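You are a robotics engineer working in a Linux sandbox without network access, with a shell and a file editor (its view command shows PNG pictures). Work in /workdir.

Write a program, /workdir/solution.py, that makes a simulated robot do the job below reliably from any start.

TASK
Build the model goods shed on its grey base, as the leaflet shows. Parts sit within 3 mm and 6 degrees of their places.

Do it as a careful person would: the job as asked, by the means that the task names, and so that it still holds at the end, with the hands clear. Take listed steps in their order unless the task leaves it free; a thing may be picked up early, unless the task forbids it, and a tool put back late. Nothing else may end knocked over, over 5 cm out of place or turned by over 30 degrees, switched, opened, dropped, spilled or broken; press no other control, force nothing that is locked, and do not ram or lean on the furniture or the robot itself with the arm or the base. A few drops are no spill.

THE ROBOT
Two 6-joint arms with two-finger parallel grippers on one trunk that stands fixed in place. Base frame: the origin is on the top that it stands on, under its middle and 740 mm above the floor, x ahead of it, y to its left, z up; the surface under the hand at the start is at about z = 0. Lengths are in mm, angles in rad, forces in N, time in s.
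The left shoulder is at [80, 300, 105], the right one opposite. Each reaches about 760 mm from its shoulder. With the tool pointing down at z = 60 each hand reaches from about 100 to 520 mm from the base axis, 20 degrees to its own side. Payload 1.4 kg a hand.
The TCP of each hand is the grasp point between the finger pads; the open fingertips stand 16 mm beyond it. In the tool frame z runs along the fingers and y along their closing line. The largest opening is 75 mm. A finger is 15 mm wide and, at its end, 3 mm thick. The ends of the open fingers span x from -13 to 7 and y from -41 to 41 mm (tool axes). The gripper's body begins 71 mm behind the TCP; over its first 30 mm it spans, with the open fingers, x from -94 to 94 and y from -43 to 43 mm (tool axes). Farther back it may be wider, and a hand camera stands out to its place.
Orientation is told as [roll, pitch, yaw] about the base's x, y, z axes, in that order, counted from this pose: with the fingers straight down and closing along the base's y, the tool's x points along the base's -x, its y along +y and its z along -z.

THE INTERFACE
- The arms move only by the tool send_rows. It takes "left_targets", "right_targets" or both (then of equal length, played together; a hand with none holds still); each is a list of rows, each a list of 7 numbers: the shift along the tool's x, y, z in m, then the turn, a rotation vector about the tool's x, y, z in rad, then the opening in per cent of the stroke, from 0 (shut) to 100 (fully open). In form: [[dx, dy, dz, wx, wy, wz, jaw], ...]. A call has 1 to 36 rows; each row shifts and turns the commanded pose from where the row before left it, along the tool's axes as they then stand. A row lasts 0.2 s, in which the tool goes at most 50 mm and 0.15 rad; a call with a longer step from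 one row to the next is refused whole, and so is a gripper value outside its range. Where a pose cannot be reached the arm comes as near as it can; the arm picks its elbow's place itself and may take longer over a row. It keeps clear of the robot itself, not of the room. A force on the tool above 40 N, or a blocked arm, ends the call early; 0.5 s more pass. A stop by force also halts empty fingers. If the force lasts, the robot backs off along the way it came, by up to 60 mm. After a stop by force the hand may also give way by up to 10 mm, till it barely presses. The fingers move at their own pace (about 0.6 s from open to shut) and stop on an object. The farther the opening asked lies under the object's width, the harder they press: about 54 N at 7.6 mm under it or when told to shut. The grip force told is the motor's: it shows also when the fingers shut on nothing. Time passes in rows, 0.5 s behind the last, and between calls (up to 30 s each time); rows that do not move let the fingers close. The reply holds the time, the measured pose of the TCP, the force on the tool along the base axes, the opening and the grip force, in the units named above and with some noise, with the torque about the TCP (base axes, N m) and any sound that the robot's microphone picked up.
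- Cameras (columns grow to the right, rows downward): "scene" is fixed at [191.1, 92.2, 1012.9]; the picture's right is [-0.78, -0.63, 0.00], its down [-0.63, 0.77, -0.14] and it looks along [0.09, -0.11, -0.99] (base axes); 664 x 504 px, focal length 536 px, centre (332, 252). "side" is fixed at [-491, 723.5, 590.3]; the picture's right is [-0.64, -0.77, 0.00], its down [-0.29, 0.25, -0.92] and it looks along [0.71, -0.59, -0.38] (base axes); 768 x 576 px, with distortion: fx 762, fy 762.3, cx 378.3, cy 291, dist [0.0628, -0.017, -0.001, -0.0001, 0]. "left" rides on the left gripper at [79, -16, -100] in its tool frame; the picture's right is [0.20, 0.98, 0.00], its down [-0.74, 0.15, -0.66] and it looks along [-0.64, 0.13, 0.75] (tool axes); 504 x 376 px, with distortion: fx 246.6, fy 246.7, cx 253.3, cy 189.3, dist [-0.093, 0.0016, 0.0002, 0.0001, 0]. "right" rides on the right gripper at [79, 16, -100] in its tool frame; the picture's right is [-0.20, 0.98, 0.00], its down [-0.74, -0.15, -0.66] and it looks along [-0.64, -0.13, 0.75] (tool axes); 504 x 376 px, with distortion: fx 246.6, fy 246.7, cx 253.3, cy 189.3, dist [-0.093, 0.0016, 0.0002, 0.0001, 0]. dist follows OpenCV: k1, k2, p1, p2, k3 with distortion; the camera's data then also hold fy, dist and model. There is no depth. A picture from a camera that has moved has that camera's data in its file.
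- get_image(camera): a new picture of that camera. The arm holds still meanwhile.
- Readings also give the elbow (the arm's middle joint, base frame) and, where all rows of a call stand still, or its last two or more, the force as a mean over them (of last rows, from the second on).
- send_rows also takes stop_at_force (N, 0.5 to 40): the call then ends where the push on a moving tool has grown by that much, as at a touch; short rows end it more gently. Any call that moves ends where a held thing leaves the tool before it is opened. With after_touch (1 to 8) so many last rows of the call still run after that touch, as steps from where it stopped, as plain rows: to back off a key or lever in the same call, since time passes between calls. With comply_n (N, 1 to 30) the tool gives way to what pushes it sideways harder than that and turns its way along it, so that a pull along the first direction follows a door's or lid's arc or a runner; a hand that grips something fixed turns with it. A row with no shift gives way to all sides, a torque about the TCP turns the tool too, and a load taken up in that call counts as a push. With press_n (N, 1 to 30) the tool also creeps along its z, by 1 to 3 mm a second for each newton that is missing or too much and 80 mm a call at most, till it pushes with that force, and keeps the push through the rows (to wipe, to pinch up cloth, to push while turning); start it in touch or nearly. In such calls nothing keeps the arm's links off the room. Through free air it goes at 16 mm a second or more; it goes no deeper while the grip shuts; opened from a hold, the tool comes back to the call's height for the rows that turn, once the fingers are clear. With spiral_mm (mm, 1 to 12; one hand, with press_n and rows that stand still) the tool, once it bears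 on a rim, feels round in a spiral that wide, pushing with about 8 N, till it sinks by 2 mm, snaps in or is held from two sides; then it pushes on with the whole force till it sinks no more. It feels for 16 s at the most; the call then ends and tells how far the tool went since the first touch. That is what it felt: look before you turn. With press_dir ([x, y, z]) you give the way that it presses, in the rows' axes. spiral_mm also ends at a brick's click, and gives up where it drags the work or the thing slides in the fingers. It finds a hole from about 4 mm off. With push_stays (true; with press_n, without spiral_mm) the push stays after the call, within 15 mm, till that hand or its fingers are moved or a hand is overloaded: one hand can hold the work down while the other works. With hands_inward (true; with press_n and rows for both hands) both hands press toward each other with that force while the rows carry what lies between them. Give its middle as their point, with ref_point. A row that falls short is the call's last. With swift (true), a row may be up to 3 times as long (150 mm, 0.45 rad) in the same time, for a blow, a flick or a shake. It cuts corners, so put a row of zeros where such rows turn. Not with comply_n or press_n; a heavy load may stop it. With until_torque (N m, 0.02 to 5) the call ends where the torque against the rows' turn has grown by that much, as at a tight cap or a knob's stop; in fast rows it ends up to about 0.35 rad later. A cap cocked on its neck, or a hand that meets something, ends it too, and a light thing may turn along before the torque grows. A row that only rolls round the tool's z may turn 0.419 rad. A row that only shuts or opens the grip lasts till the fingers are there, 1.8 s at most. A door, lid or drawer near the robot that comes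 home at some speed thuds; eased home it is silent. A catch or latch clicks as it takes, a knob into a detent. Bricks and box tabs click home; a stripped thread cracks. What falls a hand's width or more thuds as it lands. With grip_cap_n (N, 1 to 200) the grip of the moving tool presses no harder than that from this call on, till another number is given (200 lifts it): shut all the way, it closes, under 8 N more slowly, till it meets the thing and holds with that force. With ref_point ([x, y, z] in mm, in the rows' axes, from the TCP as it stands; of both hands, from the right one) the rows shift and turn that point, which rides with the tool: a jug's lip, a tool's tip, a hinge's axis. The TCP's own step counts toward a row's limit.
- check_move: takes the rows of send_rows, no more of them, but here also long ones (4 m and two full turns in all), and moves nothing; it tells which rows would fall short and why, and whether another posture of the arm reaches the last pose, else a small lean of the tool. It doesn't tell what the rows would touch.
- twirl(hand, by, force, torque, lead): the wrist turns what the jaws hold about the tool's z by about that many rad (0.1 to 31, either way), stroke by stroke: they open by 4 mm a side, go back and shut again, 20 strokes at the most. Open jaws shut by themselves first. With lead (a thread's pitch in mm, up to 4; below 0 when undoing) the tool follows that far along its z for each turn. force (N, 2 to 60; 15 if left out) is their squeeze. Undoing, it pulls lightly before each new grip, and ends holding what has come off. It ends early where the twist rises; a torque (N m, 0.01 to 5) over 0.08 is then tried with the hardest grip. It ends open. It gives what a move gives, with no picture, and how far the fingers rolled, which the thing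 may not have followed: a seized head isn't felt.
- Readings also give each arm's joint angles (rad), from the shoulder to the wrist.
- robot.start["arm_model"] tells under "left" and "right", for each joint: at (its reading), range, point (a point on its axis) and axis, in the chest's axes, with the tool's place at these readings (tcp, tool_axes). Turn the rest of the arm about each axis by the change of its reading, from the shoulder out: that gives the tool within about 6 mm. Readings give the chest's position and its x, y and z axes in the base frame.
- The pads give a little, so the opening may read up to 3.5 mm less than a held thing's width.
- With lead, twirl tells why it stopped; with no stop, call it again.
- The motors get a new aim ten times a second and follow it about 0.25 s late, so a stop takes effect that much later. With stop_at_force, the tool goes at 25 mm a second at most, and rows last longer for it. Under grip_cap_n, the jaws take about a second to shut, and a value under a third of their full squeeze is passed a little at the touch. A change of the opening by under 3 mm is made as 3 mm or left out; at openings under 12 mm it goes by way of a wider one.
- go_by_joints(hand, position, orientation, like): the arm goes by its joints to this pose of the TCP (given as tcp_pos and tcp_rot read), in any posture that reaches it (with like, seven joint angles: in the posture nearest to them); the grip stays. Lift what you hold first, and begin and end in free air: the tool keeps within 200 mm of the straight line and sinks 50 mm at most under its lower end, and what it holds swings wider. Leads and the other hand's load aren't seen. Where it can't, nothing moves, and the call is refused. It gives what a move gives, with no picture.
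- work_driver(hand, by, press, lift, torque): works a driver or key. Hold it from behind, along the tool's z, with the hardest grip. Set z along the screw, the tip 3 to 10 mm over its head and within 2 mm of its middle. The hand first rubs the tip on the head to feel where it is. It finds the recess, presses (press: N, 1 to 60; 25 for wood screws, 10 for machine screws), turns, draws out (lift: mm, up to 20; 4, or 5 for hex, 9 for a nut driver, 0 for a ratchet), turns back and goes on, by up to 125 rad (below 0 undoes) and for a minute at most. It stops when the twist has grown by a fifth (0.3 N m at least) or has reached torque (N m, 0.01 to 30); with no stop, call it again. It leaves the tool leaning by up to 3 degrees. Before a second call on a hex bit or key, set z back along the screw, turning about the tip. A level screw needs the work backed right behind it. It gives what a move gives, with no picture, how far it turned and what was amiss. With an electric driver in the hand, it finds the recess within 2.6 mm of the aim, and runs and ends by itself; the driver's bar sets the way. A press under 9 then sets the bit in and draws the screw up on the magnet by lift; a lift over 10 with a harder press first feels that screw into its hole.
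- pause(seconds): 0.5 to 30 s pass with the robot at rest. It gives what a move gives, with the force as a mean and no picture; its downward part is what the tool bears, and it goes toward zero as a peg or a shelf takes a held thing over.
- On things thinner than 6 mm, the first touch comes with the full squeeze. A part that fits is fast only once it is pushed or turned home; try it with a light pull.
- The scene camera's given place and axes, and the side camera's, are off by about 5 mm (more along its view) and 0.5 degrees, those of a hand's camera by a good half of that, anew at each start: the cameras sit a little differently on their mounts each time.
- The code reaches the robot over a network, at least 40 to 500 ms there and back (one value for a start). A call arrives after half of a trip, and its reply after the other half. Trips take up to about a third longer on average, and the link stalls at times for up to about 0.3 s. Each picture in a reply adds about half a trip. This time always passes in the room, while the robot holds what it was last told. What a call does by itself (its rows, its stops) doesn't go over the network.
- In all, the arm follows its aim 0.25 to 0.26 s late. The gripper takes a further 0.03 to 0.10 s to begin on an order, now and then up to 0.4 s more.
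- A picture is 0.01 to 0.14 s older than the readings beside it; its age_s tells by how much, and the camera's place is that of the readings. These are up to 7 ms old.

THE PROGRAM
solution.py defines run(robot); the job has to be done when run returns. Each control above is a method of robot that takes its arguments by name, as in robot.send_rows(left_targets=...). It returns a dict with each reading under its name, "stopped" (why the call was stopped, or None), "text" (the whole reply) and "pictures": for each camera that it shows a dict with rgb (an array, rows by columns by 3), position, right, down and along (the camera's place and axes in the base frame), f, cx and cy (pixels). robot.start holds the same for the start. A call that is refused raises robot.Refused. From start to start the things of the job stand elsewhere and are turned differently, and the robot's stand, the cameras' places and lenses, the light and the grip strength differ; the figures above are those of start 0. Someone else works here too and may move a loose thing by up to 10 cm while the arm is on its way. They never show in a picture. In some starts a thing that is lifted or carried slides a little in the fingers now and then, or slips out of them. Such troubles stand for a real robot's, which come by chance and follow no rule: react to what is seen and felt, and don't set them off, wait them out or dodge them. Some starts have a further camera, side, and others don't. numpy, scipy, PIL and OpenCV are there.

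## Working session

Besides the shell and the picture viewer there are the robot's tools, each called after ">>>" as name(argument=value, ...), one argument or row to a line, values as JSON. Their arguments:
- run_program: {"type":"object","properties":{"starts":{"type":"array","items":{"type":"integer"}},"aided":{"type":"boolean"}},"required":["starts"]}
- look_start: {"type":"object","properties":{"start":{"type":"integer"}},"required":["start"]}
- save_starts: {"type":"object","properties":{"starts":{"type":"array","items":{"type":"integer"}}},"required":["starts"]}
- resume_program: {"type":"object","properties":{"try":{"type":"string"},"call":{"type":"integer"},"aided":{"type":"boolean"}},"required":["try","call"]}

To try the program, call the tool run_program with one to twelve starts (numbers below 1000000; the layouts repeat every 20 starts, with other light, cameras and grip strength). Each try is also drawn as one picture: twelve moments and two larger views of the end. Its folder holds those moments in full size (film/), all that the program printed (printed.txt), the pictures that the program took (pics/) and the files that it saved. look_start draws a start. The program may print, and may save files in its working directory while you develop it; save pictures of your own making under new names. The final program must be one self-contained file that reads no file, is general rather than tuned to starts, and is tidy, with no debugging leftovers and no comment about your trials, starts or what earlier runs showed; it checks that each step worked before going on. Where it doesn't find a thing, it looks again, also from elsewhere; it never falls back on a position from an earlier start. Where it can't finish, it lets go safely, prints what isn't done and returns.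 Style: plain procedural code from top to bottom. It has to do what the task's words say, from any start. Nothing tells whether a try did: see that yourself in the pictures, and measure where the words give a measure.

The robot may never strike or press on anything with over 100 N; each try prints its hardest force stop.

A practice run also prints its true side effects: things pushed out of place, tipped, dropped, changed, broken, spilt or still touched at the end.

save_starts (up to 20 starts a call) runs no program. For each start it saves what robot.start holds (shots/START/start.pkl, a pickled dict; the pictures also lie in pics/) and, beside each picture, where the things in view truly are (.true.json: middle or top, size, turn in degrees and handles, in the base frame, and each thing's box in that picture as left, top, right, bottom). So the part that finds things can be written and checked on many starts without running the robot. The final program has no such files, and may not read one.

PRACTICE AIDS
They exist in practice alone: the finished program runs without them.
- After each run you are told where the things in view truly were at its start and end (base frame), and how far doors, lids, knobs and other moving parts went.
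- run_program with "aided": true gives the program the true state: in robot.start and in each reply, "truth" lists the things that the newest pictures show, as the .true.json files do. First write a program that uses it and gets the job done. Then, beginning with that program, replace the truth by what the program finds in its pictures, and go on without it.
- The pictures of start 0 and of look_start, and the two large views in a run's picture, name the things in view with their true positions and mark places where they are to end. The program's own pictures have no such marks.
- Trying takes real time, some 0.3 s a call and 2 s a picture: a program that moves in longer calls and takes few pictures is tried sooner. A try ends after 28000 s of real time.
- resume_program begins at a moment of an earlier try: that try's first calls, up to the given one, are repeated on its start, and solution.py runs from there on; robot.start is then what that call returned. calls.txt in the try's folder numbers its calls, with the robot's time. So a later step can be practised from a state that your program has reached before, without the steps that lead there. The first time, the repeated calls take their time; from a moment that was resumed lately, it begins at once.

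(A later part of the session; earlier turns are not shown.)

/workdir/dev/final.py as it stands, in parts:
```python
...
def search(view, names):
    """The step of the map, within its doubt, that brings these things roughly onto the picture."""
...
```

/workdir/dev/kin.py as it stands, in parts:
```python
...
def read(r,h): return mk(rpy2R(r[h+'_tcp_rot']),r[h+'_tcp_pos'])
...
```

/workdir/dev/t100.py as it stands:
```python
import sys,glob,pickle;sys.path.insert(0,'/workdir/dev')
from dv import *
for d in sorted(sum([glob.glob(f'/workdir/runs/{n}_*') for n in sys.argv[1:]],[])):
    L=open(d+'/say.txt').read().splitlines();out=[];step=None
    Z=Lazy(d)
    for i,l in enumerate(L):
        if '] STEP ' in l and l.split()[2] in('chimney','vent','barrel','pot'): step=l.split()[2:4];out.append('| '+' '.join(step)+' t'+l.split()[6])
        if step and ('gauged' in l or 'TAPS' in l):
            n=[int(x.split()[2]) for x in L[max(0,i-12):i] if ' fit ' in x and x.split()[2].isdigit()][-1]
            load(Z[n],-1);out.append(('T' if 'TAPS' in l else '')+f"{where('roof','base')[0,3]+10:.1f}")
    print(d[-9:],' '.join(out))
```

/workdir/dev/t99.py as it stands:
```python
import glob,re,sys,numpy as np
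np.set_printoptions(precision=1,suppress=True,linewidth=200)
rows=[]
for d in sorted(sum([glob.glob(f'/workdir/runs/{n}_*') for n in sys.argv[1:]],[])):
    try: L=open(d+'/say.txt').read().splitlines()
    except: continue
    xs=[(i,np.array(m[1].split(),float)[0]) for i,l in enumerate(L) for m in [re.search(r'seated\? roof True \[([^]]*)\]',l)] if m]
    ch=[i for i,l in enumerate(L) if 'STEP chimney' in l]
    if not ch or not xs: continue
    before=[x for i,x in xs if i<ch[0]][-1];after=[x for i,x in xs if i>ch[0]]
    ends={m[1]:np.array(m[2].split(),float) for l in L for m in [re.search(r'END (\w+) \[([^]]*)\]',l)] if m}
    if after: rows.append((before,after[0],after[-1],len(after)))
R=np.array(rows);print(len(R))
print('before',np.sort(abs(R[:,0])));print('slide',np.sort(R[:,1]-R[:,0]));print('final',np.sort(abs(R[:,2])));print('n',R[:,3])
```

```bash
cd /workdir/dev; for d in ../runs/062_*; do echo "== $d $(tail -1 $d/say.txt | cut -c1-7)"; grep TAPS $d/say.txt | sed 's/.*TAPS //; s/ \([0-9]*\)$/:\1/' | tr '\n' ',' ; echo; grep -e 'False' -e 'NOTE' $d/say.txt | grep -v -e 'NOTE slid' -e 'recheck' -e 'spot ' | cut -c1-110 | head -6; done; python t99.py 062; OMP_NUM_THREADS=1 python t100.py 062 | cut -c1-200
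```

```text
== ../runs/062_start7006 [1610] 
post 1:2,post 2:3,post 3:2,post 4:3,post 5:2,post 6:2,partition:1,gable 1:1,gable 2:1,plain:1,window 1:1,door:1,window 2:1,beam:1,beam:2,roof:1,chimney:1,vent:1,barrel:1,pot:1,
== ../runs/062_start7007 [1404] 
post 1:1,post 2:1,post 3:3,post 4:1,post 5:1,post 6:1,partition:1,gable 1:1,gable 2:1,plain:1,window 1:1,door:1,window 2:1,beam:1,roof:1,chimney:1,vent:1,barrel:1,pot:1,
== ../runs/062_start7009 [1327] 
post 1:1,post 2:2,post 3:1,post 4:1,post 5:1,post 6:1,partition:1,gable 1:1,gable 2:1,plain:1,window 1:1,door:1,window 2:1,beam:1,roof:1,chimney:1,vent:1,barrel:1,pot:1,
== ../runs/062_start7010 [1686] 
post 1:1,post 2:1,post 3:1,post 4:1,post 5:1,post 6:1,partition:1,gable 1:1,gable 2:1,plain:1,window 1:1,door:1,window 2:1,beam:3,beam:1,roof:1,roof:1,chimney:1,vent:1,barrel:1,pot:1,
[293] inspect chimney -> False 10.8s
== ../runs/062_start7011 [1548] 
post 1:1,post 2:1,post 3:1,post 4:2,post 5:1,post 6:1,partition:1,gable 1:1,gable 2:1,plain:1,window 1:1,door:1,window 2:1,beam:2,beam:1,roof:1,chimney:1,vent:1,barrel:1,pot:1,
== ../runs/062_start7013 [1391] 
post 1:1,post 2:1,post 3:1,post 4:1,post 5:1,post 6:2,partition:1,gable 1:1,gable 2:1,plain:1,window 1:1,door:1,window 2:1,beam:1,roof:1,chimney:1,vent:1,barrel:1,pot:1,
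== ../runs/062_start7014 [1410] 
post 1:1,post 2:1,post 3:1,post 4:1,post 5:1,post 6:1,partition:1,gable 1:1,gable 2:1,plain:1,window 1:1,door:1,window 2:1,beam:1,roof:1,chimney:1,vent:1,barrel:1,pot:1,
[674] take right gable 2 -> False 24.9s
== ../runs/062_start7015 [1738] 
post 1:1,post 2:1,post 3:1,post 4:6,post 5:1,post 6:2,partition:1,gable 1:1,gable 1:1,gable 2:1,gable 2:1,gable 2:1,plain:1,window 1:1,door:1,window 2:1,beam:1,roof:1,chimney:1,vent:1,barrel:1,pot:1,
== ../runs/062_start7017 [1564] 
post 1:1,post 2:3,post 3:1,post 4:1,post 5:1,post 6:1,partition:1,gable 1:1,gable 2:1,plain:1,plain:1,window 1:1,door:1,window 2:1,beam:1,roof:1,chimney:1,vent:1,barrel:1,pot:1,
== ../runs/062_start7018 [1536] 
post 1:1,post 2:1,post 3:1,post 4:2,post 5:1,post 6:2,partition:1,gable 1:1,gable 2:1,plain:1,window 1:1,door:1,window 2:1,beam:1,roof:1,chimney:1,vent:1,barrel:1,pot:1,
== ../runs/062_start7019 [1551] 
post 1:2,post 2:2,post 3:1,post 4:1,post 5:1,post 6:1,partition:1,gable 1:1,gable 2:1,plain:1,window 1:1,door:1,window 2:1,beam:2,roof:2,chimney:1,vent:1,barrel:1,pot:1,
== ../runs/062_start7028 [1601] 
post 1:2,post 2:3,post 3:1,post 4:1,post 5:1,post 6:1,partition:1,gable 1:1,gable 2:1,plain:1,window 1:1,door:1,window 2:1,beam:1,roof:1,chimney:1,chimney:1,vent:1,barrel:1,pot:2,
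[319] inspect base -> False 19.4s
12
before [0.1 0.1 0.1 0.1 0.1 0.1 0.2 0.2 0.2 0.3 0.3 0.6]
slide [-2.  -1.2 -0.9 -0.5 -0.4 -0.4 -0.4 -0.1 -0.1  0.1  0.1  0.4]
final [0.1 0.1 0.2 0.2 0.3 0.3 0.3 0.7 1.  1.1 1.1 1.8]
n [1. 1. 1. 1. 1. 1. 1. 1. 1. 1. 1. 1.]
start7006 | chimney right t20 T-0.5 -0.6 -0.6 | vent left t20 T-0.5 -0.5 -0.5 -0.5 -0.5 | barrel right t-10 T-0.5 -0.6 -0.7 -0.7 | pot right t20 T-1.0 -1.2 -1.2 -1.3 -1.0 -1.1
start7007 | chimney right t20 T0.2 0.1 0.1 | vent left t20 T0.3 0.3 0.2 0.2 0.1 | barrel right t-10 T0.0 0.0 -0.0 -0.0 | pot right t20 T-0.3 -0.4 -0.4 -0.4 -0.2 -0.3
start7009 | chimney left t30 T-0.4 -0.6 -0.4 | vent right t20 T-0.4 -0.3 -0.6 -0.4 | barrel right t-30 T-0.3 -0.3 -0.3 -0.3 -0.3 | pot right t20 T-0.4 -0.4 -0.4 -0.4 -0.2 -0.3
start7010 | chimney right t10 T-0.3 -0.3 -0.2 | vent right t10 T-0.1 -0.2 0.2 0.3 0.3 | barrel right t-10 T0.3 0.1 0.1 0.1 | pot right t20 T-0.1 -0.2 -0.2 -0.3 -0.2 -0.2
start7011 | chimney left t20 T-0.2 -0.2 -0.2 | vent right t10 T0.1 0.1 0.1 0.1 | barrel right t-10 T0.1 0.1 0.1 | pot left t20 T0.2 0.2 0.2 -0.0 -0.2
start7013 | chimney right t20 T0.1 0.1 0.1 | vent left t40 T0.2 0.2 0.1 0.1 | barrel left t0 T0.1 0.1 0.0 0.1 | pot left t20 T-0.1 -0.1 0.2 0.2 0.3 0.3
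start7014 | chimney right t10 T-0.5 -0.5 -0.4 | vent left t20 T-0.3 -0.3 -0.2 -0.1 | barrel right t-10 T-0.1 -0.3 -0.3 -0.3 | pot right t20 T-0.7 -0.7 -0.7 -0.8 -0.6 -0.6
start7015 | chimney right t20 T0.0 -0.1 -0.1 | vent left t20 T-0.3 -0.3 -0.3 -0.3 | barrel right t-10 T-0.3 -0.4 -0.5 -0.5 | pot left t30 T-1.0 -1.0 -1.0 -1.1 -0.9 -1.0
start7017 | chimney right t20 T0.4 0.3 0.3 | vent left t20 T0.1 0.0 -0.0 -0.0 -0.0 | barrel right t-20 T-0.1 -0.1 -0.1 -0.1 | pot right t20 T-1.4 -1.5 -1.6 -1.6 -1.8 -1.8
start7018 | chimney right t20 T-0.0 -0.0 -0.1 | vent right t10 T0.0 -0.1 -0.0 -0.0 -0.1 | barrel left t-30 T-0.1 -0.0 -0.0 -0.0 | pot left t20 T-0.2 -0.2 -0.2 -0.2 -0.0 -0.1
start7019 | chimney right t20 T-0.4 -0.4 -0.4 | vent right t20 T-0.7 -0.8 -0.6 -0.6 | barrel right t-10 T-0.5 -0.5 -0.5 -0.5 | pot left t30 T-0.6 -0.3 -0.3 -0.4 -0.1 -0.2
start7028 | chimney left t20 T0.2 | chimney right t20 T0.6 0.6 0.6 | vent left t30 T0.2 0.3 0.3 0.4 | barrel right t-10 T0.4 0.4 0.4 0.4 | pot right t20 T-0.8 -0.9 -0.9 -0.9 -1.2 -1.1
```

```bash
cd /workdir/runs; grep -e 'seated? beam' -e 'seated? roof' 062_start7007/say.txt | cut -c1-150; grep -v -e '  fit' -e 'grip shares' -e 'way None' -e route -e pass_through 062_start7028/say.txt | awk '/STEP post 1/{p=1} p' | head -40 | cut -c1-170
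```

```text
[923]   seated? beam True [-108.08  254.13  -98.07   -0.      0.01   -7.32] [0.54 0.6  0.21 0.1  0.07 0.13]
[989]   seated? beam True [-1.01  0.3   0.16 -0.55  0.18 -0.17] [0.27 0.36 0.34 1.3  0.33 0.33]
[990]   seated? roof True [290.26  97.63 -75.     0.04  -0.05 -14.11] [0.21 0.25 0.2  0.06 0.05 0.07]
[1058]   seated? roof True [ 0.13 -0.49 -0.22  0.01 -0.1   0.24] [0.19 0.2  0.27 0.17 0.13 0.11]
[1399]   seated? roof True [-0.3  -0.26 -0.26 -0.02  0.02  0.42] [0.19 0.22 0.25 0.18 0.12 0.13]
[353] STEP post 1 right 0.97 tilt 10 lean 0 [ 0.  0. 57.] 16 0.98 base [-78. -40.   5.] 0
[353] plan_move post 1 -> True 0.1s
[359]   approach 46 [-0.93 -0.41  0.52  0.08  0.01 -0.19] [0.37 0.55 0.58 0.24 0.19 0.51]
[359]   approach 0 [ 6.92 -0.48 45.35  0.08  0.01 -0.19] [0.37 0.55 0.58 0.24 0.19 0.51]
[363]   approach 0 [-0.17  0.23  1.25 -0.16  0.09  0.11] [0.32 0.5  0.56 0.24 0.18 0.47]
[365]   opening 15.2 16
[365]   grip [ 0.51  0.01  1.32 -0.    0.13  0.  ] [0.69 0.15 0.65 0.3  0.31 0.4 ]
[368] take right post 1 -> True 15.0s
[369]   carry post 1 [32. 30.] -1.2 0
[377]   seen True [-0.46  0.75 42.76  0.05 -0.13  0.26] 42.8 [0.2  0.4  0.41] grip [-0.54 -0.01  1.22 -0.06 -0.14 -0.01]
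[382]   seen True [ 0.4  -0.56 14.47 -0.38 -0.51  0.04] 14.6 [0.16 0.44 0.41] grip [-0.53 -0.02  1.3  -0.08 -0.18  0.01]
[387]   lowered, by readings [ 0.08  0.96  8.61  0.54  0.21 -0.1 ] 8.7 [0. 0.] 0 missed [-0.6   0.02]
[388]   seen True [-0.14  0.59  9.08  0.5   0.26 -0.02] 9.2 [0.17 0.51 0.42] grip [-0.51 -0.02  1.3  -0.09 -0.16 -0.  ]
[394]   seen True [ 0.35  0.54 16.68  0.19  0.01 -0.1 ] 16.7 [0.16 0.59 0.44] grip [-0.54 -0.03  1.41 -0.11 -0.2  -0.01]
[399]   lowered, by readings [ 0.46  0.46  2.99  0.24 -0.02 -0.11] 3.0 [ 0.55 -0.01] 0 missed [-0.42 -0.19]
[401]   seen True [ 0.28  0.37  3.19  0.02  0.07 -0.17] 3.2 [0.17 0.62 0.45] grip [-0.55 -0.03  1.38 -0.11 -0.17 -0.01]
[403]   lowered, by readings [-0.    0.7   0.08  0.02  0.19 -0.18] 0.1 [ 0.55 -0.01] 0 missed [-0.42 -0.19]
[405]   seen True [ 0.26  0.44  0.09  0.02  0.14 -0.18] 0.1 [0.17 0.64 0.44] grip [-0.58 -0.03  1.41 -0.11 -0.13 -0.02]
[405] TAPS post 1 2
[405] insert right post 1 base -> True 36.3s
[409]   share post 1 1.0
[409] spot post 1 -> True 0.1s
[409]   seated? post 1 True [ 0.37 -0.14  0.28 -0.12 -0.41 -0.5 ] [0.3  1.37 0.89 1.07 0.27 0.65]
[409] build_step post 1 -> True 109.2s
[410] CHECKPOINT 1 clock 310.1
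[410]   seated? post 2 True [-149.01 -288.59   -0.41   -0.07    0.06   -7.73] [0.53 0.49 0.27 0.2  0.15 0.49]
[410] STEP post 2 right 0.84 tilt 20 lean 0 [ 0.  0. 57.] 16 0.96 base [-78.  40.   5.] 0
[410] plan_move post 2 -> True 0.1s
[415]   approach 46 [ 1.09  0.66 -0.44  0.3  -0.43  0.28] [0.29 0.55 0.46 0.22 0.17 0.43]
[415]   approach 0 [16.3   0.48 42.46  0.3  -0.43  0.28] [0.29 0.55 0.46 0.22 0.17 0.43]
[417]   approach 0 [ 0.5  -0.73  0.08 -0.15 -0.27  0.22] [0.24 0.51 0.44 0.22 0.16 0.4 ]
[420]   opening 15.2 16
[420]   grip [ 0.37 -0.   -0.21 -0.   -0.06  0.  ] [0.75 0.15 0.68 0.3  0.31 0.4 ]
[424] take right post 2 -> True 13.4s
[424]   carry post 2 [32. 25.] -0.5 4
[431]   seen True [ 1.12 -1.02 41.87 -0.21 -0.46  0.08] 42.0 [0.18 0.44 0.33] grip [-0.38 -0.07 -0.06  0.31 -0.3  -0.14]
[437]   seen True [-0.07 -1.46 14.06 -0.48 -0.34 -0.01] 14.2 [0.15 0.48 0.32] grip [-0.36 -0.07 -0.04  0.31 -0.29 -0.12]
[441]   lowered, by readings [ 0.41 -0.74 12.83  0.27  0.41  0.16] 12.9 [0. 0.] 0 missed [ 0.55 -0.67]
[443]   seen True [ 0.15 -1.15 13.11  0.18  0.47  0.16] 13.2 [0.16 0.53 0.33] grip [-0.35 -0.08 -0.02  0.32 -0.26 -0.13]
[450]   seen True [ 1.46 -1.75 17.23 -0.37 -0.27  0.13] 17.3 [0.15 0.62 0.35] grip [-0.38 -0.08  0.    0.36 -0.27 -0.14]
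```

```bash
cd /workdir/dev; cp src_061/j_build.py src/j_build.py; diff -r src src_061 && echo same; python mk.py; cat > lint.py <<'E'
import ast,re,sys,builtins,collections
src=open('/workdir/dev/final.py').read();tree=ast.parse(src)
loads=collections.Counter(n.id for n in ast.walk(tree) if isinstance(n,ast.Name) and isinstance(n.ctx,ast.Load))
top=set()
for n in tree.body:
    if isinstance(n,ast.FunctionDef): top.add(n.name)
    elif isinstance(n,(ast.Import,ast.ImportFrom)): top|={(a.asname or a.name).split('.')[0] for a in n.names}
    else: top|={x.id for x in ast.walk(n) if isinstance(x,ast.Name) and isinstance(x.ctx,ast.Store)}
print('unused top:',sorted(t for t in top if not loads[t]))
for f in tree.body:
    if isinstance(f,ast.FunctionDef):
        st={x.id for x in ast.walk(f) if isinstance(x,ast.Name) and isinstance(x.ctx,ast.Store)}|{a.arg for x in ast.walk(f) if isinstance(x,ast.arguments) for a in x.args+x.kwonlyargs+[y for y in(x.vararg,x.kwarg) if y]}|{x.name for x in ast.walk(f) if isinstance(x,(ast.FunctionDef,ast.ExceptHandler)) and x is not f}
        ld={x.id for x in ast.walk(f) if isinstance(x,ast.Name) and isinstance(x.ctx,ast.Load)}
        if st-ld-{'_'}: print(f.name,'unused',st-ld-{'_'})
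        und=ld-st-top-set(dir(builtins))
        if und: print(f.name,'undefined',und)
print('longest',max(map(len,src.splitlines())),'over140',sum(len(l)>140 for l in src.splitlines()))
for i,l in enumerate(src.splitlines(),1):
    if re.search(r'\bsay\b|\bsix\b|# dev|open\(|pickle|truth|debug|trial run|earlier run|start \d|TODO|class ',l): print(i,l[:140])
print([l for l in src.splitlines() if 'print(' in l])
E
python lint.py; head -30 final.py
```

```text
same
2221 lines
unused top: ['run', 'yaw_of']
set_aim unused {None}
longest 155 over140 12
56 def nudge(six):
58     return pose(rotation(six[3:]), six[:3])
343 # poses are: each frame has six rows in it, and so has each set of an arm's joint errors.
['        print("Not done: the kit is not to be seen.")', '        print("Cannot go on:", trouble)', '    print("Not done: " + ", ".join(undone()) if undone() else "The shed is built.")']
"""Builds the model goods shed as its leaflet shows. Lengths are in mm, angles in rad.

The fixed camera finds the parts. The hand cameras then fit solid models of the parts to the
edges in their pictures, which tells where the hand, the held part and its seat truly are.
"""
import itertools

import cv2
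import numpy as np
from scipy.spatial import ConvexHull
from scipy.spatial.transform import Rotation

DEG = np.pi / 180
RANDOM = np.random.default_rng(1)


# ---------------------------------------------------------------- poses

def rotation(vector):
    return cv2.Rodrigues(np.asarray(vector, float))[0]


def rotation_vector(R):
    return Rotation.from_matrix(R).as_rotvec()


def pose(R, p=(0, 0, 0)):
    T = np.zeros(np.shape(R)[:-2] + (4, 4))
    T[..., :3, :3], T[..., :3, 3], T[..., 3, 3] = R, p, 1
    return T
```

```bash
cd /workdir/dev; sed -n 30,720p final.py
```

```text
    return T


def turn(axis, angles):
    """The poses that are turned by these angles about the axis "x", "y" or "z"."""
    i, j = {"x": (1, 2), "y": (2, 0), "z": (0, 1)}[axis]
    T = np.zeros(np.shape(angles) + (4, 4)) + np.eye(4)
    T[..., i, i] = T[..., j, j] = np.cos(angles)
    T[..., j, i], T[..., i, j] = np.sin(angles), -np.sin(angles)
    return T


def at(x=0.0, y=0.0, z=0.0, yaw=0.0):
    T = turn("z", yaw)
    T[..., 0, 3], T[..., 1, 3], T[..., 2, 3] = x, y, z
    return T


def inverse(T):
    return np.linalg.inv(T)


def apply(T, points):
    return np.asarray(points, float) @ np.swapaxes(T[..., :3, :3], -1, -2) + T[..., None, :3, 3]


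def nudge(six):
    """The pose of a shift and a turn."""
    return pose(rotation(six[3:]), six[:3])


def offset(A, B):
    """The shift and turn that lead from pose A to pose B, in the axes of A."""
    D = inverse(A) @ B
    return np.r_[D[:3, 3], rotation_vector(D[:3, :3])]


def yaw_of(T):
    return np.arctan2(T[1, 0] - T[0, 1], T[0, 0] + T[1, 1])


def lean_of(T):
    return np.arccos(np.clip(T[2, 2], -1, 1))


def spread(x, y, z, roll, pitch, yaw):
    """The covariance of a pose, from deviations in mm and degrees."""
    return np.diag(np.square([x, y, z, roll * DEG, pitch * DEG, yaw * DEG]))


def length(v):
    return np.linalg.norm(v, axis=-1)


def unit(v):
    return v / np.maximum(length(v), 1e-9)[..., None]


# ---------------------------------------------------------------- solid models

# The usual colour of each paint on a face that looks up, and on an upright face.
PAINTS = {
    "table": ((224, 184, 154), (224, 184, 154)),
    "mat": ((105, 110, 76), (105, 110, 76)),
    "stone": ((170, 137, 114), (54, 37, 22)),
    "hole": ((76, 56, 42), (36, 24, 16)),
    "step": ((222, 175, 129), (120, 85, 55)),
    "rack": ((152, 100, 53), (71, 38, 11)),
    "post": ((58, 31, 19), (48, 23, 12)),
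    "groove": ((48, 23, 12), (48, 23, 12)),
    "glass": ((104, 84, 70), (62, 46, 37)),
    "brick": ((153, 74, 45), (92, 28, 12)),
    "cream": ((203, 157, 118), (122, 87, 53)),
    "green": ((70, 72, 36), (40, 38, 12)),
    "pane": ((90, 62, 44), (62, 39, 24)),
    "beam": ((148, 93, 46), (80, 45, 15)),
    "slate": ((75, 61, 56), (44, 31, 26)),
    "ridge": ((169, 69, 32), (98, 26, 8)),
    "lead": ((102, 79, 68), (58, 39, 29)),
    "zinc": ((190, 150, 120), (120, 89, 62)),
    "lid": ((88, 72, 68), (60, 46, 42)),
    "flue": ((128, 90, 56), (90, 60, 35)),
    "soot": ((72, 38, 24), (40, 22, 12)),
    "clay": ((203, 104, 55), (107, 36, 7)),
    "blue": ((75, 83, 99), (36, 36, 45)),
    "paper": ((202, 166, 139), (202, 166, 139)),
    "print": ((132, 101, 79), (132, 101, 79)),
    "ink": ((70, 49, 37), (70, 49, 37)),
    "finger": ((52, 36, 27), (46, 31, 22)),
}
PAINT_NAMES = list(PAINTS)
PAINT_COLOURS = np.array(list(PAINTS.values()), float)


def solid(points, paint):
    """The convex solid round these points."""
    points = np.array(points, float)
    hull = ConvexHull(points)
    planes = hull.equations[np.unique(hull.equations.round(4) + 0.0, axis=0, return_index=True)[1]]
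    corners = points[hull.vertices]
    lies_on = np.abs(corners @ planes[:, :3].T + planes[:, 3]) < 0.02
    edges = [(corners[i], corners[j]) for i, j in itertools.combinations(range(len(corners)), 2)
             if (lies_on[i] & lies_on[j]).sum() > 1]
    bounds = np.c_[np.r_[np.eye(3), -np.eye(3)], np.r_[-corners.max(0), corners.min(0)]]
    faces = np.c_[points[hull.simplices].reshape(-1, 9), hull.equations[:, :3], np.full(len(hull.simplices), PAINT_NAMES.index(paint))]
    return {"planes": planes, "paint": PAINT_NAMES.index(paint), "edges": edges, "corners": corners, "faces": faces,
            "fence": np.unique(np.r_[planes, bounds].round(4) + 0.0, axis=0)}


def box(xs, ys, zs, paint):
    return solid(list(itertools.product(xs, ys, zs)), paint)


def stack(levels, paint):
    """The solid round level oblongs on the z axis, each given by its length, width and height."""
    return solid([(a * x / 2, b * y / 2, z) for x, y, z in levels for a in (-1, 1) for b in (-1, 1)], paint)


def block(x, y, zs, paint):
    """A box of this length and width, centred on the z axis."""
    return stack([(x, y, z) for z in zs], paint)


def drum(radius, zs, paint, chamfer=0.0, sides=20):
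    rings = {(radius - chamfer, zs[0]), (radius, zs[0] + chamfer), (radius, zs[1])}
    return solid([(r * np.cos(a), r * np.sin(a), z) for a in np.arange(sides) * 2 * np.pi / sides for r, z in rings], paint)


def prism(xs, section, paint):
    """A section in y and z, mirrored in y and drawn out along x."""
    return solid([(x, side * y, z) for x in xs for y, z in section for side in (-1, 1)], paint)


def plate(outline, thickness, paint):
    """An outline in x and z, made thick along y."""
    return solid([(x, y, z) for x, z in outline for y in (-thickness / 2, thickness / 2)], paint)


def faint(part):
    """The same solid with edges too soft to be fitted."""
    return {**part, "edges": []}


def pierced(xs, ys, zs, holes, floor, paint, floor_paint="hole"):
    """A slab with oblong holes (x0, x1, y0, y1) that reach down to the floor, as boxes."""
    solids = [box(xs, ys, (zs[0], floor), paint)]
    cuts = sorted({*ys, *(y for hole in holes for y in hole[2:])})
    for y0, y1 in zip(cuts, cuts[1:]):
        gaps = sorted(x for hole in holes if hole[2] <= y0 < hole[3] for x in hole[:2])
        ends = [xs[0], *gaps, xs[1]]
        solids += [box(span, (y0, y1), (floor, zs[1]), paint) for span in zip(ends[::2], ends[1::2])]
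    return solids + [box(hole[:2], hole[2:], (floor, floor + 0.05), floor_paint) for hole in holes]


def along_edges(solids, pitch):
    """Points strewn along the edges of solids, each with its edge's direction and number."""
    strewn = []
    for number, (a, b) in enumerate(edge for s in solids for edge in s["edges"]):
        count = int(length(b - a) / pitch + 0.3)
        strewn += [(*(a + (b - a) * (k + 0.5) / count), *unit(b - a), number) for k in range(count)]
    return np.reshape(strewn, (-1, 7))


def over_faces(solids, count=1500):
    """Points strewn evenly over the faces of solids, each with its face's normal and paint."""
    faces = np.concatenate([s["faces"] for s in solids])
    areas = length(np.cross(faces[:, 3:6] - faces[:, :3], faces[:, 6:9] - faces[:, :3]))
    faces = RANDOM.choice(faces, count, p=areas / areas.sum())
    return np.c_[np.einsum("nk,nkc->nc", RANDOM.dirichlet((1, 1, 1), count), faces[:, :9].reshape(-1, 3, 3)), faces[:, 9:]]


def shape(solids, hulls=None, pitch=1.5, above=-1e3):
    """Packs solids for ray casting and for fitting their edges above this height.
    The hulls are plainer solids to keep clear of."""
    width = max(len(s["planes"]) for s in solids)
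    planes = np.tile([0, 0, 0, -1.0], (len(solids), width, 1))
    for i, s in enumerate(solids):
        planes[i, :len(s["planes"])] = s["planes"]

    def distance(points):
        return (np.einsum("nc,skc->nsk", points, planes[..., :3]) + planes[..., 3]).max(2).min(1)

    strewn, skin = along_edges(solids, pitch), over_faces(solids)
    strewn = strewn[(distance(strewn[:, :3]) > -0.02) & (strewn[:, 2] > above)]
    skin = skin[distance(skin[:, :3] + 0.01 * skin[:, 3:6]) > 0]
    corners = np.concatenate([s["corners"] for s in solids])
    low, high = corners.min(0), corners.max(0)
    hulls = [box(*zip(low, high), "lead")] if hulls is None else hulls
    return {"planes": planes, "paints": np.array([s["paint"] for s in solids]), "strewn": strewn, "skin": skin,
            "low": low, "high": high, "hulls": [s["fence"] for s in hulls], "pieces": [s["fence"] for s in solids],
            "outline": np.concatenate([along_edges(hulls, 16.0)[:, :3], *(s["corners"] for s in hulls)])}


# ---------------------------------------------------------------- the kit

FINGER_SECTIONS = [(13.7, 7, -4, -0.3, 2.5), (0.2, 7.5, -15.8, -0.5, 4.5), (-13.5, 7.5, -27.9, 0.3, 7),
                   (-57.7, 7.6, -68.0, 3.2, 25.0), (-62.0, 7.6, -90.0, 3.2, 25.0)]  # z, front, back, inside, outside
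SOCKETS = [(x, y) for x in (-78, -10, 58) for y in (-40, 40)]
RACK_HOLES = [(x, y) for x in (25, -25) for y in (48, 0, -48)]
RACK_SLOTS = {"door": (-69, -48), "window 1": (-23, -48), "window 2": (23, -48), "plain": (69, -48),
              "partition": (-69, 42), "gable 1": (0, 42), "gable 2": (69, 42)}
RACKED = {**{f"post {number}": ("post rack", at(*hole, 4)) for number, hole in enumerate(RACK_HOLES, 1)},
          **{name: ("wall rack", at(*slot, 4, np.pi / 2)) for name, slot in RACK_SLOTS.items()}}
LOOSE = ("base", "roof", "beam", "chimney", "barrel", "vent", "pot")
DECK = 18.0


def finger(side):
    solids = [solid([(x, side * y, z) for z, *xy in pair for x in xy[:2] for y in xy[2:]], "finger")
              for pair in zip(FINGER_SECTIONS, FINGER_SECTIONS[1:])]
    return shape(solids + [box((-90, 9), sorted((-60 * side, 25 * side)), (-100, -60), "finger")], above=-45)


def oblongs(middles, x_size, y_size):
    return [(x - x_size / 2, x + x_size / 2, y - y_size / 2, y + y_size / 2) for x, y in middles]


def base():
    slab = pierced((-101.9, 101.9), (-61.9, 61.9), (0, DECK), oblongs(SOCKETS, 16.7, 16.7), 5, "stone")
    step = box((-63.9, -24.2), (-57.9, -48.7), (DECK, 20), "step")
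    return shape([*slab, step], [block(204, 124, (0, DECK), "stone")], above=1)


def wall_rack():
    slots = list(RACK_SLOTS.values())
    return shape(pierced((-81.9, 81.9), (-85, 85), (0, 13.7), oblongs(slots[:4], 7.6, 61.1) + oblongs(slots[4:], 7.6, 73.3), 4, "rack"))


def post():
    ribs = [(3.5, 14), (3.5, 70), (5, 74.5)]
    solids = [block(16, 16, (0, 14), "post"), stack([(8.6, 8.6, 14), (8.6, 8.6, 70), (7.8, 7.8, 74.5)], "groove")]
    return shape(solids + [solid([(a * x, b * y, z) for w, z in ribs for x in (w, 8) for y in (w, 8)], "post")
                           for a in (-1, 1) for b in (-1, 1)])


def panel(*joinery):
    return shape([block(58.8, 5.5, (0, 61), "cream"), block(55.9, 5.6, (0, 59.2), "brick"), *joinery])


def notched(half, eaves, peak, notch, floor, thickness, paint):
    """The solids of a gable-shaped plate with a notch in its peak."""
    wall = [(side * x, z) for x, z in ((half, 0), (half, eaves), (notch, floor)) for side in (-1, 1)]
    horns = [[(side * half, eaves), (side * notch, peak), (side * notch, eaves)] for side in (-1, 1)]
    return [plate(outline, thickness, paint) for outline in (wall, *horns)]


def gable(thickness, *facing):
    hull = plate([(side * x, z) for x, z in ((35.5, 0), (35.5, 71.3), (5.5, 92.2)) for side in (-1, 1)], 6, "cream")
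    return shape([*notched(35.4, 71.2, 92.2, 5.5, 80, thickness, "cream"), *facing], [hull])


def roof():
    slopes = [solid([(x, a * y, z) for x in (-82, 82) for y, z in ((56.2, 4.2), (54, 0), (0, 43.1), (0, 39.7))], "slate") for a in (-1, 1)]
    ridge = [prism(xs, ((6, 39.1), (6, 47.8), (3.2, 50.3)), "ridge") for xs in ((-82, -62), (-36, 36), (62, 82))]
    collars = [part for x, dx, dy in ((-47, 14.9, 10.9), (50, 13.9, 13.9))
               for part in pierced((x - dx, x + dx), (-dy, dy), (34, 52.1), oblongs([(x, 0)], 2 * dx - 6.7, 2 * dy - 6.7), 43.2, "lead", "lead")]
    hulls = [prism((-82, 82), ((56, 0), (56, 3), (0, 42)), "slate"), block(164, 12, (38, 50), "ridge")]
    return shape(slopes + ridge + collars, hulls + [box((x - 14, x + 14), (-14, 14), (34, 52), "lead") for x in (-49, 49)])


def leaflet():
    def patch(ys, heights, proud, paint):
        return solid(apply(turn("y", 30 * DEG), list(itertools.product((-proud, 1), ys, heights))), paint)

    sketches = [patch((y - 30, y + 30), (h - 18, h + 18), 0.1, "print") for y in (-150, -50, 50, 150) for h in (38, 125, 213)]
    return shape([patch((-211, 211), (1.2, 303), 0, "paper"), patch((-196.5, -105.8), (17.5, 73), 0.2, "ink"),
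                  *map(faint, [patch((-85, -10), (22, 72), 0.2, "ink"), *sketches])],
                 [plate([(-3, 0), (149, 266), (250, 0)], 427, "paper")], pitch=4.0)


FINGERS = {side: finger(side) for side in (-1, 1)}
FORMS = {
    "mat": shape([block(326, 640, (0.4, 0.7), "mat")], pitch=4.0),
    "leaflet": leaflet(),
    "base": base(),
    "post rack": shape(pierced((-41.9, 41.9), (-67.8, 67.8), (0, 13.7), oblongs(RACK_HOLES, 18.1, 18.1), 4, "rack")),
    "wall rack": wall_rack(),
    "post": post(),
    "plain": panel(),
    "window": panel(faint(block(26.3, 5.8, (25.2, 51.5), "cream")), faint(block(22.6, 5.9, (26.5, 49), "glass")), block(29, 9.7, (22.7, 25.2), "cream")),
    "door": panel(block(30.1, 6.4, (0, 42.5), "green"), block(33.9, 11.4, (42.5, 47), "cream")),
    "gable": gable(5.5, *notched(34, 70.1, 89.7, 5.7, 76.7, 5.6, "brick")),
    "partition": gable(5.85),
    "beam": shape([prism((-76, 76), ((4.1, 0), (5, 4), (5, 11.4), (0, 15)), "beam")]),
    "roof": roof(),
    "chimney": shape([stack([(17.9, 17.9, 0), (19.8, 19.8, 1), (19.8, 19.8, 8.9)], "cream"), block(19.8, 19.8, (8.9, 32.8), "brick"),
                      block(21.8, 21.8, (32.8, 41.7), "cream"), drum(6.4, (41.7, 41.75), "flue")]),
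    "vent": shape([stack([(19.6, 11.9, 0), (22, 14.3, 1.2), (22, 14.3, 24.5)], "zinc"), faint(block(18.3, 14.4, (10.3, 21.1), "pane")),
                   stack([(25.4, 16.9, 24.5), (11, 0, 31)], "lid")]),
    "barrel": shape([drum(10.7, (0, 29.8), "blue", 1.0)]),
    "pot": shape([drum(6.05, (0, 20), "clay", 1.5), drum(6.7, (20, 22), "clay"), drum(4.2, (22, 22.05), "soot")]),
}
# In how many ways each kind of thing looks the same when it is turned about its upright axis, if not in two.
WAYS = {"post": 4, "chimney": 4, "barrel": 36, "pot": 18, "roof": 1, "base": 1, "wall rack": 1}


def kind_of(name):
    return name.rstrip(" 0123456789")


def symmetries(name):
    ways = WAYS.get(kind_of(name), 2)
    return turn("z", np.arange(ways) * 2 * np.pi / ways)


def differ(name, A, B):
    """Whether a thing is turned clearly otherwise in the two poses."""
    return np.trace((inverse(A) @ B @ symmetries(name)).T).max() < 3.5


# ---------------------------------------------------------------- the map

# Every thing, arm and camera is a frame with a pose in its parent. COV tells how sure all these
# poses are: each frame has six rows in it, and so has each set of an arm's joint errors.
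FRAMES = {}
COV = np.zeros((330, 330))


def put(name, T, cov, parent=None, form=None):
    """Enters a frame anew, forgetting what was known of its pose."""
    frame = FRAMES.setdefault(name, {"rows": slice(6 * len(FRAMES), 6 * len(FRAMES) + 6), "form": form})
    rows = frame["rows"]
    frame.update(T=T, parent=parent, gain=np.eye(len(COV))[rows], errors=np.zeros(6), absent=False, sure=False)
    COV[rows, :] = COV[:, rows] = 0
    COV[rows, rows] = cov


def loosen(name, cov):
    rows = FRAMES[name]["rows"]
    COV[rows, rows] += cov


def lineage(name):
    return [name] + lineage(FRAMES[name]["parent"]) if name else []


def where(name, seen_from=None):
    frame = FRAMES[name]
    T = where(frame["parent"]) @ frame["T"] if frame["parent"] else frame["T"]
< truncated lines 340-400 >
...se deviations in its own axes."""
    learn(rates(name, seen_from), offset(where(name, seen_from), T), spread(*deviations))


def remember():
    return COV.copy(), {name: dict(frame) for name, frame in FRAMES.items()}


def recall(memory):
    COV[:] = memory[0]
    for name, frame in memory[1].items():
        FRAMES[name].update(frame)


# ---------------------------------------------------------------- pictures and rays

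POINT_DOUBT, LINE_DOUBT = 0.55, 0.2  # pixels
TONE_AXES = np.array([[0.58, 0.58, 0.58], [2.13, -2.13, 0], [1.23, 1.23, -2.46]], np.float32).T
GAMMA = 1.7  # on this scale of brightness a blurred edge is steepest where it truly lies
MODEL_DOUBT = spread(0.08, 0.08, 0.08, 0.05, 0.05, 0.05)


def camera_pose(picture):
    left, _, right = np.linalg.svd(np.c_[picture["right"], picture["down"], picture["along"]])
    return pose(left @ right, picture["position"])


def make_view(name, picture):
    rgb = picture["rgb"].astype(np.float32)
    return {"camera": name, "rgb": rgb, "size": np.array(rgb.shape[1::-1]), "slopes": {},
            "focal": np.array([picture["f"], picture.get("fy", picture["f"])]),
            "centre": np.array([picture["cx"], picture["cy"]]),
            "dist": np.array(picture.get("dist", np.zeros(5)), float)}


def distort(view, xy):
    k1, k2, p1, p2, k3 = view["dist"]
    x, y = xy[..., 0], xy[..., 1]
    r2 = np.minimum(x * x + y * y, 3.0)
    gain = 1 + r2 * (k1 + r2 * (k2 + r2 * k3))
    return np.stack([x * gain + 2 * p1 * x * y + p2 * (r2 + 2 * x * x),
                     y * gain + 2 * p2 * x * y + p1 * (r2 + 2 * y * y)], -1)


def project(view, points):
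    """The pixels of points that are given in the camera's axes."""
    return distort(view, points[..., :2] / np.maximum(points[..., 2:], 1.0)) * view["focal"] + view["centre"]


def rays(view, pixels):
    """The directions, in the camera's axes and with z = 1, of these pixels."""
    wanted = (pixels - view["centre"]) / view["focal"]
    xy = wanted.copy()
    for _ in range(12):
        xy += wanted - distort(view, xy)
    return np.concatenate([xy, np.ones_like(xy[..., :1])], -1)


def cast(C, directions, names):
    """What rays from the camera pose C meet first: depth, index into names, usual colour, and colours in light and in shade."""
    count = len(directions)
    falling = directions @ C[2, :3]
    depth = np.where(falling < -1e-3, (-0.3 - C[2, 3]) / np.minimum(falling, -1e-3), 1e4)
    owner, paint, upward = np.full(count, -1), np.zeros(count, int), np.ones(count)
    for index, name in enumerate(names):
        form, T = FRAMES[name]["form"], where(name)
        local = inverse(T) @ C
        origin, ways = local[:3, 3], directions @ local[:3, :3].T + 1e-9
        a, b = (form["low"] - 0.1 - origin) / ways, (form["high"] + 0.1 - origin) / ways
        enter, leave = np.minimum(a, b).max(1), np.maximum(a, b).min(1)
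        near = np.flatnonzero((enter < leave) & (leave > 0) & (enter < depth))
        if not len(near):
            continue
        normals = form["planes"][..., :3]
        rate = (ways[near] @ normals.reshape(-1, 3).T).reshape(len(near), *normals.shape[:2]) + 1e-12
        reach = -(normals @ origin + form["planes"][..., 3]) / rate
        entering = np.where(rate < 0, reach, -1e9)
        enter = entering.max(2)
        enter[(enter > np.where(rate > 0, reach, 1e9).min(2)) | (enter < 0)] = 1e9
        first, each = enter.argmin(1), np.arange(len(near))
        hit = enter[each, first] < depth[near]
        face, chosen = entering[each, first].argmax(1)[hit], near[hit]
        depth[chosen], owner[chosen] = enter[each, first][hit], index
        paint[chosen] = form["paints"][first[hit]]
        upward[chosen] = normals[first[hit], face] @ T[2, :3]
    lit = np.clip(upward * 2, 0, 2).round()[:, None] / 2
    return depth, owner, PAINT_COLOURS[paint, 0] * lit + PAINT_COLOURS[paint, 1] * (1 - lit), PAINT_COLOURS[paint]


def tone(rgb):
    """Colours as brightness and two hues, on a scale where a step is the same in light and shade."""
    return np.log(rgb + 25.0) @ TONE_AXES


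def bare_table(points):
    """Whether the table at these points is free of other people's work."""
    if "mat" not in FRAMES:
        return np.ones(len(points), bool)
    ahead, aside, _ = (points - where("mat")[:3, 3]).T
    return ((np.abs(aside) < 350) | (ahead < -175)) & (points[:, 0] > -30) & (points[:, 0] < 800)


def expected_edges(view, names, spacing=3.0):
    """The edge points of these things that the camera should see, with the colours on either side."""
    C, everything = where(view["camera"]), things()
    found = []
    for index, name in enumerate(names):
        strewn, T = FRAMES[name]["form"]["strewn"], inverse(C) @ where(name)
        seen = apply(T, strewn[:, :3])
        pixels = project(view, seen)
        along = project(view, seen + 0.5 * strewn[:, 3:6] @ T[:3, :3].T) - pixels
        keep = (seen[:, 2] > 15) & (pixels > 3).all(1) & (pixels < view["size"] - 4).all(1)
        keep &= length(along) * seen[:, 2] > 0.08 * view["focal"][0]
        found.append(np.c_[np.full(len(seen), index), strewn[:, :3], seen, pixels, unit(along)[:, ::-1] * (1, -1), strewn[:, 6]][keep])
    found = np.concatenate(found)
    cells = np.c_[found[:, 0], found[:, 7:9] // spacing, found[:, 6] // 4, np.abs(found[:, 9]) // 0.25]
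    found = found[np.unique(cells.astype(int) @ [10 ** 11, 10 ** 8, 10 ** 5, 10, 1], return_index=True)[1]]
    found = found[cast(C, found[:, 4:7] / found[:, 6:7], everything)[0] > found[:, 6] - 0.4]
    pixels, across = found[:, 7:9], found[:, 9:11]
    steps = np.array([-2.2, -0.15, 0.15, 2.2])[:, None, None]
    directions = rays(view, (pixels + steps * across).reshape(-1, 2))
    depth, owner, colour, extremes = cast(C, directions, everything)
    unknown = (owner < 0) & (depth > np.tile(found[:, 6], 4) + 80) & ~bare_table(apply(C, directions * depth[:, None]))
    owner, colour, extremes = owner.reshape(4, -1), colour.reshape(4, -1, 3), extremes.reshape(4, -1, 2, 3)
    jumps = length(np.diff(colour, axis=0))
    own = np.array([everything.index(name) for name in names])[found[:, 0].astype(int)]
    shaded = np.where((owner == own)[..., None], extremes[:, :, 1], colour)
    changes = np.stack([tone(each[2]) - tone(each[1]) for each in (colour, extremes[:, :, 0], shaded)], 1)
    changes = np.where(length(changes)[..., None] > 0.25, changes, changes[:, :1])
    keep = (length(changes[:, 0]) > 0.6) & (jumps[1] > 2.5 * np.maximum(jumps[0], jumps[2])) & (owner[1:3] == own).any(0)
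    keep &= ~unknown.reshape(4, -1).any(0)
    _, line, crowd = np.unique(found[keep, 0] * 1e4 + found[keep, 11], return_inverse=True, return_counts=True)
    return {"names": names, "index": found[keep, 0].astype(int), "points": found[keep, 1:4],
            "doubt": np.sqrt(POINT_DOUBT ** 2 + crowd[line] * LINE_DOUBT ** 2),
            "across": across[keep], "changes": changes[keep].astype(np.float32)}


def edge_pixels(view, edges):
    """The pixels of the edge points, and how they move with small nudges of their things."""
    names, each = edges["names"], np.arange(len(edges["index"]))
    T = np.array([where(name, view["camera"]) for name in names])[edges["index"]]
    seen = apply(T, edges["points"][:, None])[:, 0]
    pixels = project(view, seen)
    shifts = np.stack([(project(view, seen + 0.01 * T[:, :3, k]) - pixels) / 0.01 for k in range(3)], -1)
    moves = np.zeros((len(each), len(names), 2, 6))
    moves[each, edges["index"]] = np.concatenate([shifts, np.cross(edges["points"][:, None], shifts)], -1)
    return pixels, moves.transpose(0, 2, 1, 3).reshape(len(each), 2, 6 * len(names))


def freedom(view, names):
    """How far these things may be off in the picture, as a root of their covariance, and the
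    step of the map that goes with each of its columns."""
    A = np.concatenate([rates(name, view["camera"]) for name in names])
    root = np.linalg.cholesky(A @ COV @ A.T + np.kron(np.eye(len(names)), MODEL_DOUBT))
    return A, root, COV @ np.linalg.solve(root, A).T


def sample(image, pixels):
    pixels = pixels.astype(np.float32)
    return cv2.remap(image, pixels[..., 0], pixels[..., 1], cv2.INTER_LINEAR, borderMode=cv2.BORDER_REPLICATE)


def slopes(view, blur):
    """The change of tone along x and y over about four blur widths."""
    if blur not in view["slopes"]:
        soft = cv2.GaussianBlur(tone(view["rgb"]), (0, 0), blur)
        view["slopes"][blur] = [cv2.Sobel(soft, cv2.CV_32F, dx, 1 - dx, scale=np.hypot(blur, 1.2) * 2.5 / 8) for dx in (1, 0)]
    return view["slopes"][blur]


def likeness(change, wanted):
    """From 0 to 1: how well changes of tone match the wanted ones in direction and size."""
    size = length(wanted)
    along = (change * wanted).sum(-1) / size
    aside = np.maximum((change * change).sum(-1) - along * along, 0)
    return np.clip(along / np.maximum(0.6 * size, 0.36), 0, 1) / (1 + aside / (0.2 + 0.12 * along * along))


def search(view, names):
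    """The step of the map, within its doubt, that brings these things roughly onto the picture."""
    edges = expected_edges(view, names, 5.0)
    if len(edges["index"]) < 8:
        return np.zeros(len(COV))
    weights = 1 / np.sqrt(np.bincount(edges["index"])[edges["index"]] + 30.0)
    some = RANDOM.choice(len(weights), min(len(weights), 220), replace=False, p=weights / weights.sum())
    edges = {key: value if key == "names" else value[some] for key, value in edges.items()}
    pixels, moves = edge_pixels(view, edges)
    _, root, steps = freedom(view, names)
    moves = moves.reshape(-1, len(root)) @ root
    _, sizes, axes = np.linalg.svd(moves / np.sqrt(len(pixels)), full_matrices=False)
    axes, sizes = axes[sizes > 0.25], sizes[sizes > 0.25]
    if not (sizes > 0.8).any():
        return np.zeros(len(COV))
    moves, wanted = moves @ axes.T, edges["changes"][:, 0]
    across = edges["across"].astype(np.float32)
    tries = RANDOM.normal(size=(1200, len(sizes))) * np.where(np.arange(len(sizes)) < 3, 1.3, 0.6)
    tries[0] = 0
    for blur in (4.0, 4.0, 2.5, 2.5, 1.5, 1.5, 1.0):
        if blur > 1.5 and blur > 0.8 * sizes[0]:
            continue
        spots = pixels + (tries @ moves.T).reshape(len(tries), -1, 2)
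        dx, dy = slopes(view, blur)
        change = sample(dx, spots) * across[:, :1] + sample(dy, spots) * across[:, 1:]
        score = likeness(change, wanted).mean(1) - 0.004 * (tries ** 2).sum(1)
        best = tries[np.argsort(-score)[:12]]
        tries = np.repeat(best, 30, axis=0)
        tries += RANDOM.normal(size=tries.shape) * np.minimum(0.55 * blur / sizes, 0.6)
        tries[::30] = best
    return steps @ axes.T @ best[0]


def measure(view, edges, pixels, reach):
    """For each edge point, how far across it the picture's own edge lies, and how alike that is."""
    across, steps = edges["across"], np.arange(-reach - 2, reach + 2.1, 0.5)
    spots = pixels[:, None] + steps[:, None] * across[:, None]
    along = across[:, None, ::-1] * (1, -1)
    line = sum(sample(view["rgb"], spots + k * along) for k in (-1.3, 0, 1.3)) / 3
    tones, line = tone(line), (line / 255) ** GAMMA
    alike = likeness((tones[:, 8:] - tones[:, :-8])[:, None], edges["changes"][:, :, None]).max(1)
    rise, way = line[:, 4:] + line[:, 3:-1] - line[:, 1:-3] - line[:, :-4], unit(line[:, 8:] - line[:, :-8])
    before, middle, after = [(rise[:, k:k + way.shape[1]] * way).sum(2) for k in (1, 2, 3)]
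    worth = alike * ((middle >= before) & (middle > after))
    worth *= np.clip(middle / ((middle * alike).max(1, keepdims=True) + 1e-4), 0, 1) ** 0.5
    steps, each = steps[4:-4], np.arange(len(pixels))
    k = (worth * np.exp(-0.5 * (steps / (0.6 * reach)) ** 2)).argmax(1)
    between = 0.5 * (before - after)[each, k] / np.minimum((before - 2 * middle + after)[each, k], -1e-3)
    return steps[k] + 0.5 * np.clip(between, -1, 1), worth[each, k]


def agreement(view, name):
    """From 0 to 1: how closely the edges of a thing lie on the picture's, with short edges weighing as much as long ones."""
    edges = expected_edges(view, [name])
    if len(edges["index"]) < 12:
        return 0.0
    misses, worth = measure(view, edges, edge_pixels(view, edges)[0], 2.5)
    return np.average(np.minimum(2 * worth, 1) * np.exp(-0.5 * (misses / 0.8) ** 2), weights=edges["doubt"] ** -2)


def resemblance(view, name):
    """From -1 to 1: how well the pattern on a thing goes with the picture's, whatever the light."""
    C, names = where(view["camera"]), things()
    pixels = project(view, apply(where(name, view["camera"]), FRAMES[name]["form"]["outline"]))
    low, high = np.clip([pixels.min(0) - 2, pixels.max(0) + 3], (0, 0), view["size"]).astype(int)
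    grid = pixel_grid(low, high, 1)
    if min(grid.shape[:2]) < 5:
        return 0.0
    _, owner, colours, _ = cast(C, rays(view, grid.reshape(-1, 2)), names)
    inside = cv2.erode((owner == names.index(name)).reshape(grid.shape[:2]).astype(np.float32), np.ones((3, 3)))

    def pattern(rgb):
        fine, coarse = [cv2.GaussianBlur(tone(rgb) * inside[..., None], (0, 0), blur) / (cv2.GaussianBlur(inside, (0, 0), blur)[..., None] + 1e-6)
                        for blur in (0.8, 5.0)]
        return unit((fine - coarse)[inside > 0].ravel())

    return pattern(view["rgb"][low[1]:high[1], low[0]:high[0]]) @ pattern(colours.reshape(*inside.shape, 3))


def fit(view, names):
    """Corrects the map till the edges of these things lie on the picture's.

    Returns, for each thing, how many edge points should show and which share of them does.
    """
    before, done = remember(), search(view, names)
    correct(done)
    for reach, softness in ((5.0, 1.5), (3.5, 0.8), (2.5, 0.5)):
        edges = expected_edges(view, names)
        if not len(edges["index"]):
            recall(before)
            return {name: (0, 0.0) for name in names}
        pixels, moves = edge_pixels(view, edges)
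        misses, worth = measure(view, edges, pixels, reach)
        A, root, steps = freedom(view, names)
        moves = np.einsum("nc,nck->nk", edges["across"], moves)
        wanted, moves = misses + moves @ (A @ done), moves @ root
        for width in softness * np.array([3, 2, 1.4, 1, 1]):
            weights = (worth / edges["doubt"] / (1 + (misses / width) ** 2)) ** 2
            known = np.eye(len(root)) + (moves.T * weights) @ moves
            best = np.linalg.solve(known, moves.T @ (weights * wanted))
            misses = wanted - moves @ best
        correct(steps @ best - done)
        done = steps @ best
    COV[:] -= steps @ (np.eye(len(root)) - np.linalg.inv(known)) @ steps.T
    counts = np.bincount(edges["index"], minlength=len(names))
    shown = np.bincount(edges["index"], (np.abs(misses) < 1.0) & (worth > 0.3), len(names))
    return dict(zip(names, zip(counts, shown / np.maximum(counts, 1))))


# ---------------------------------------------------------------- the arms

HANDS = {"left": 1, "right": -1}
ARMS = {}
FOOT = (60.0, 300.0, 105.0)
```

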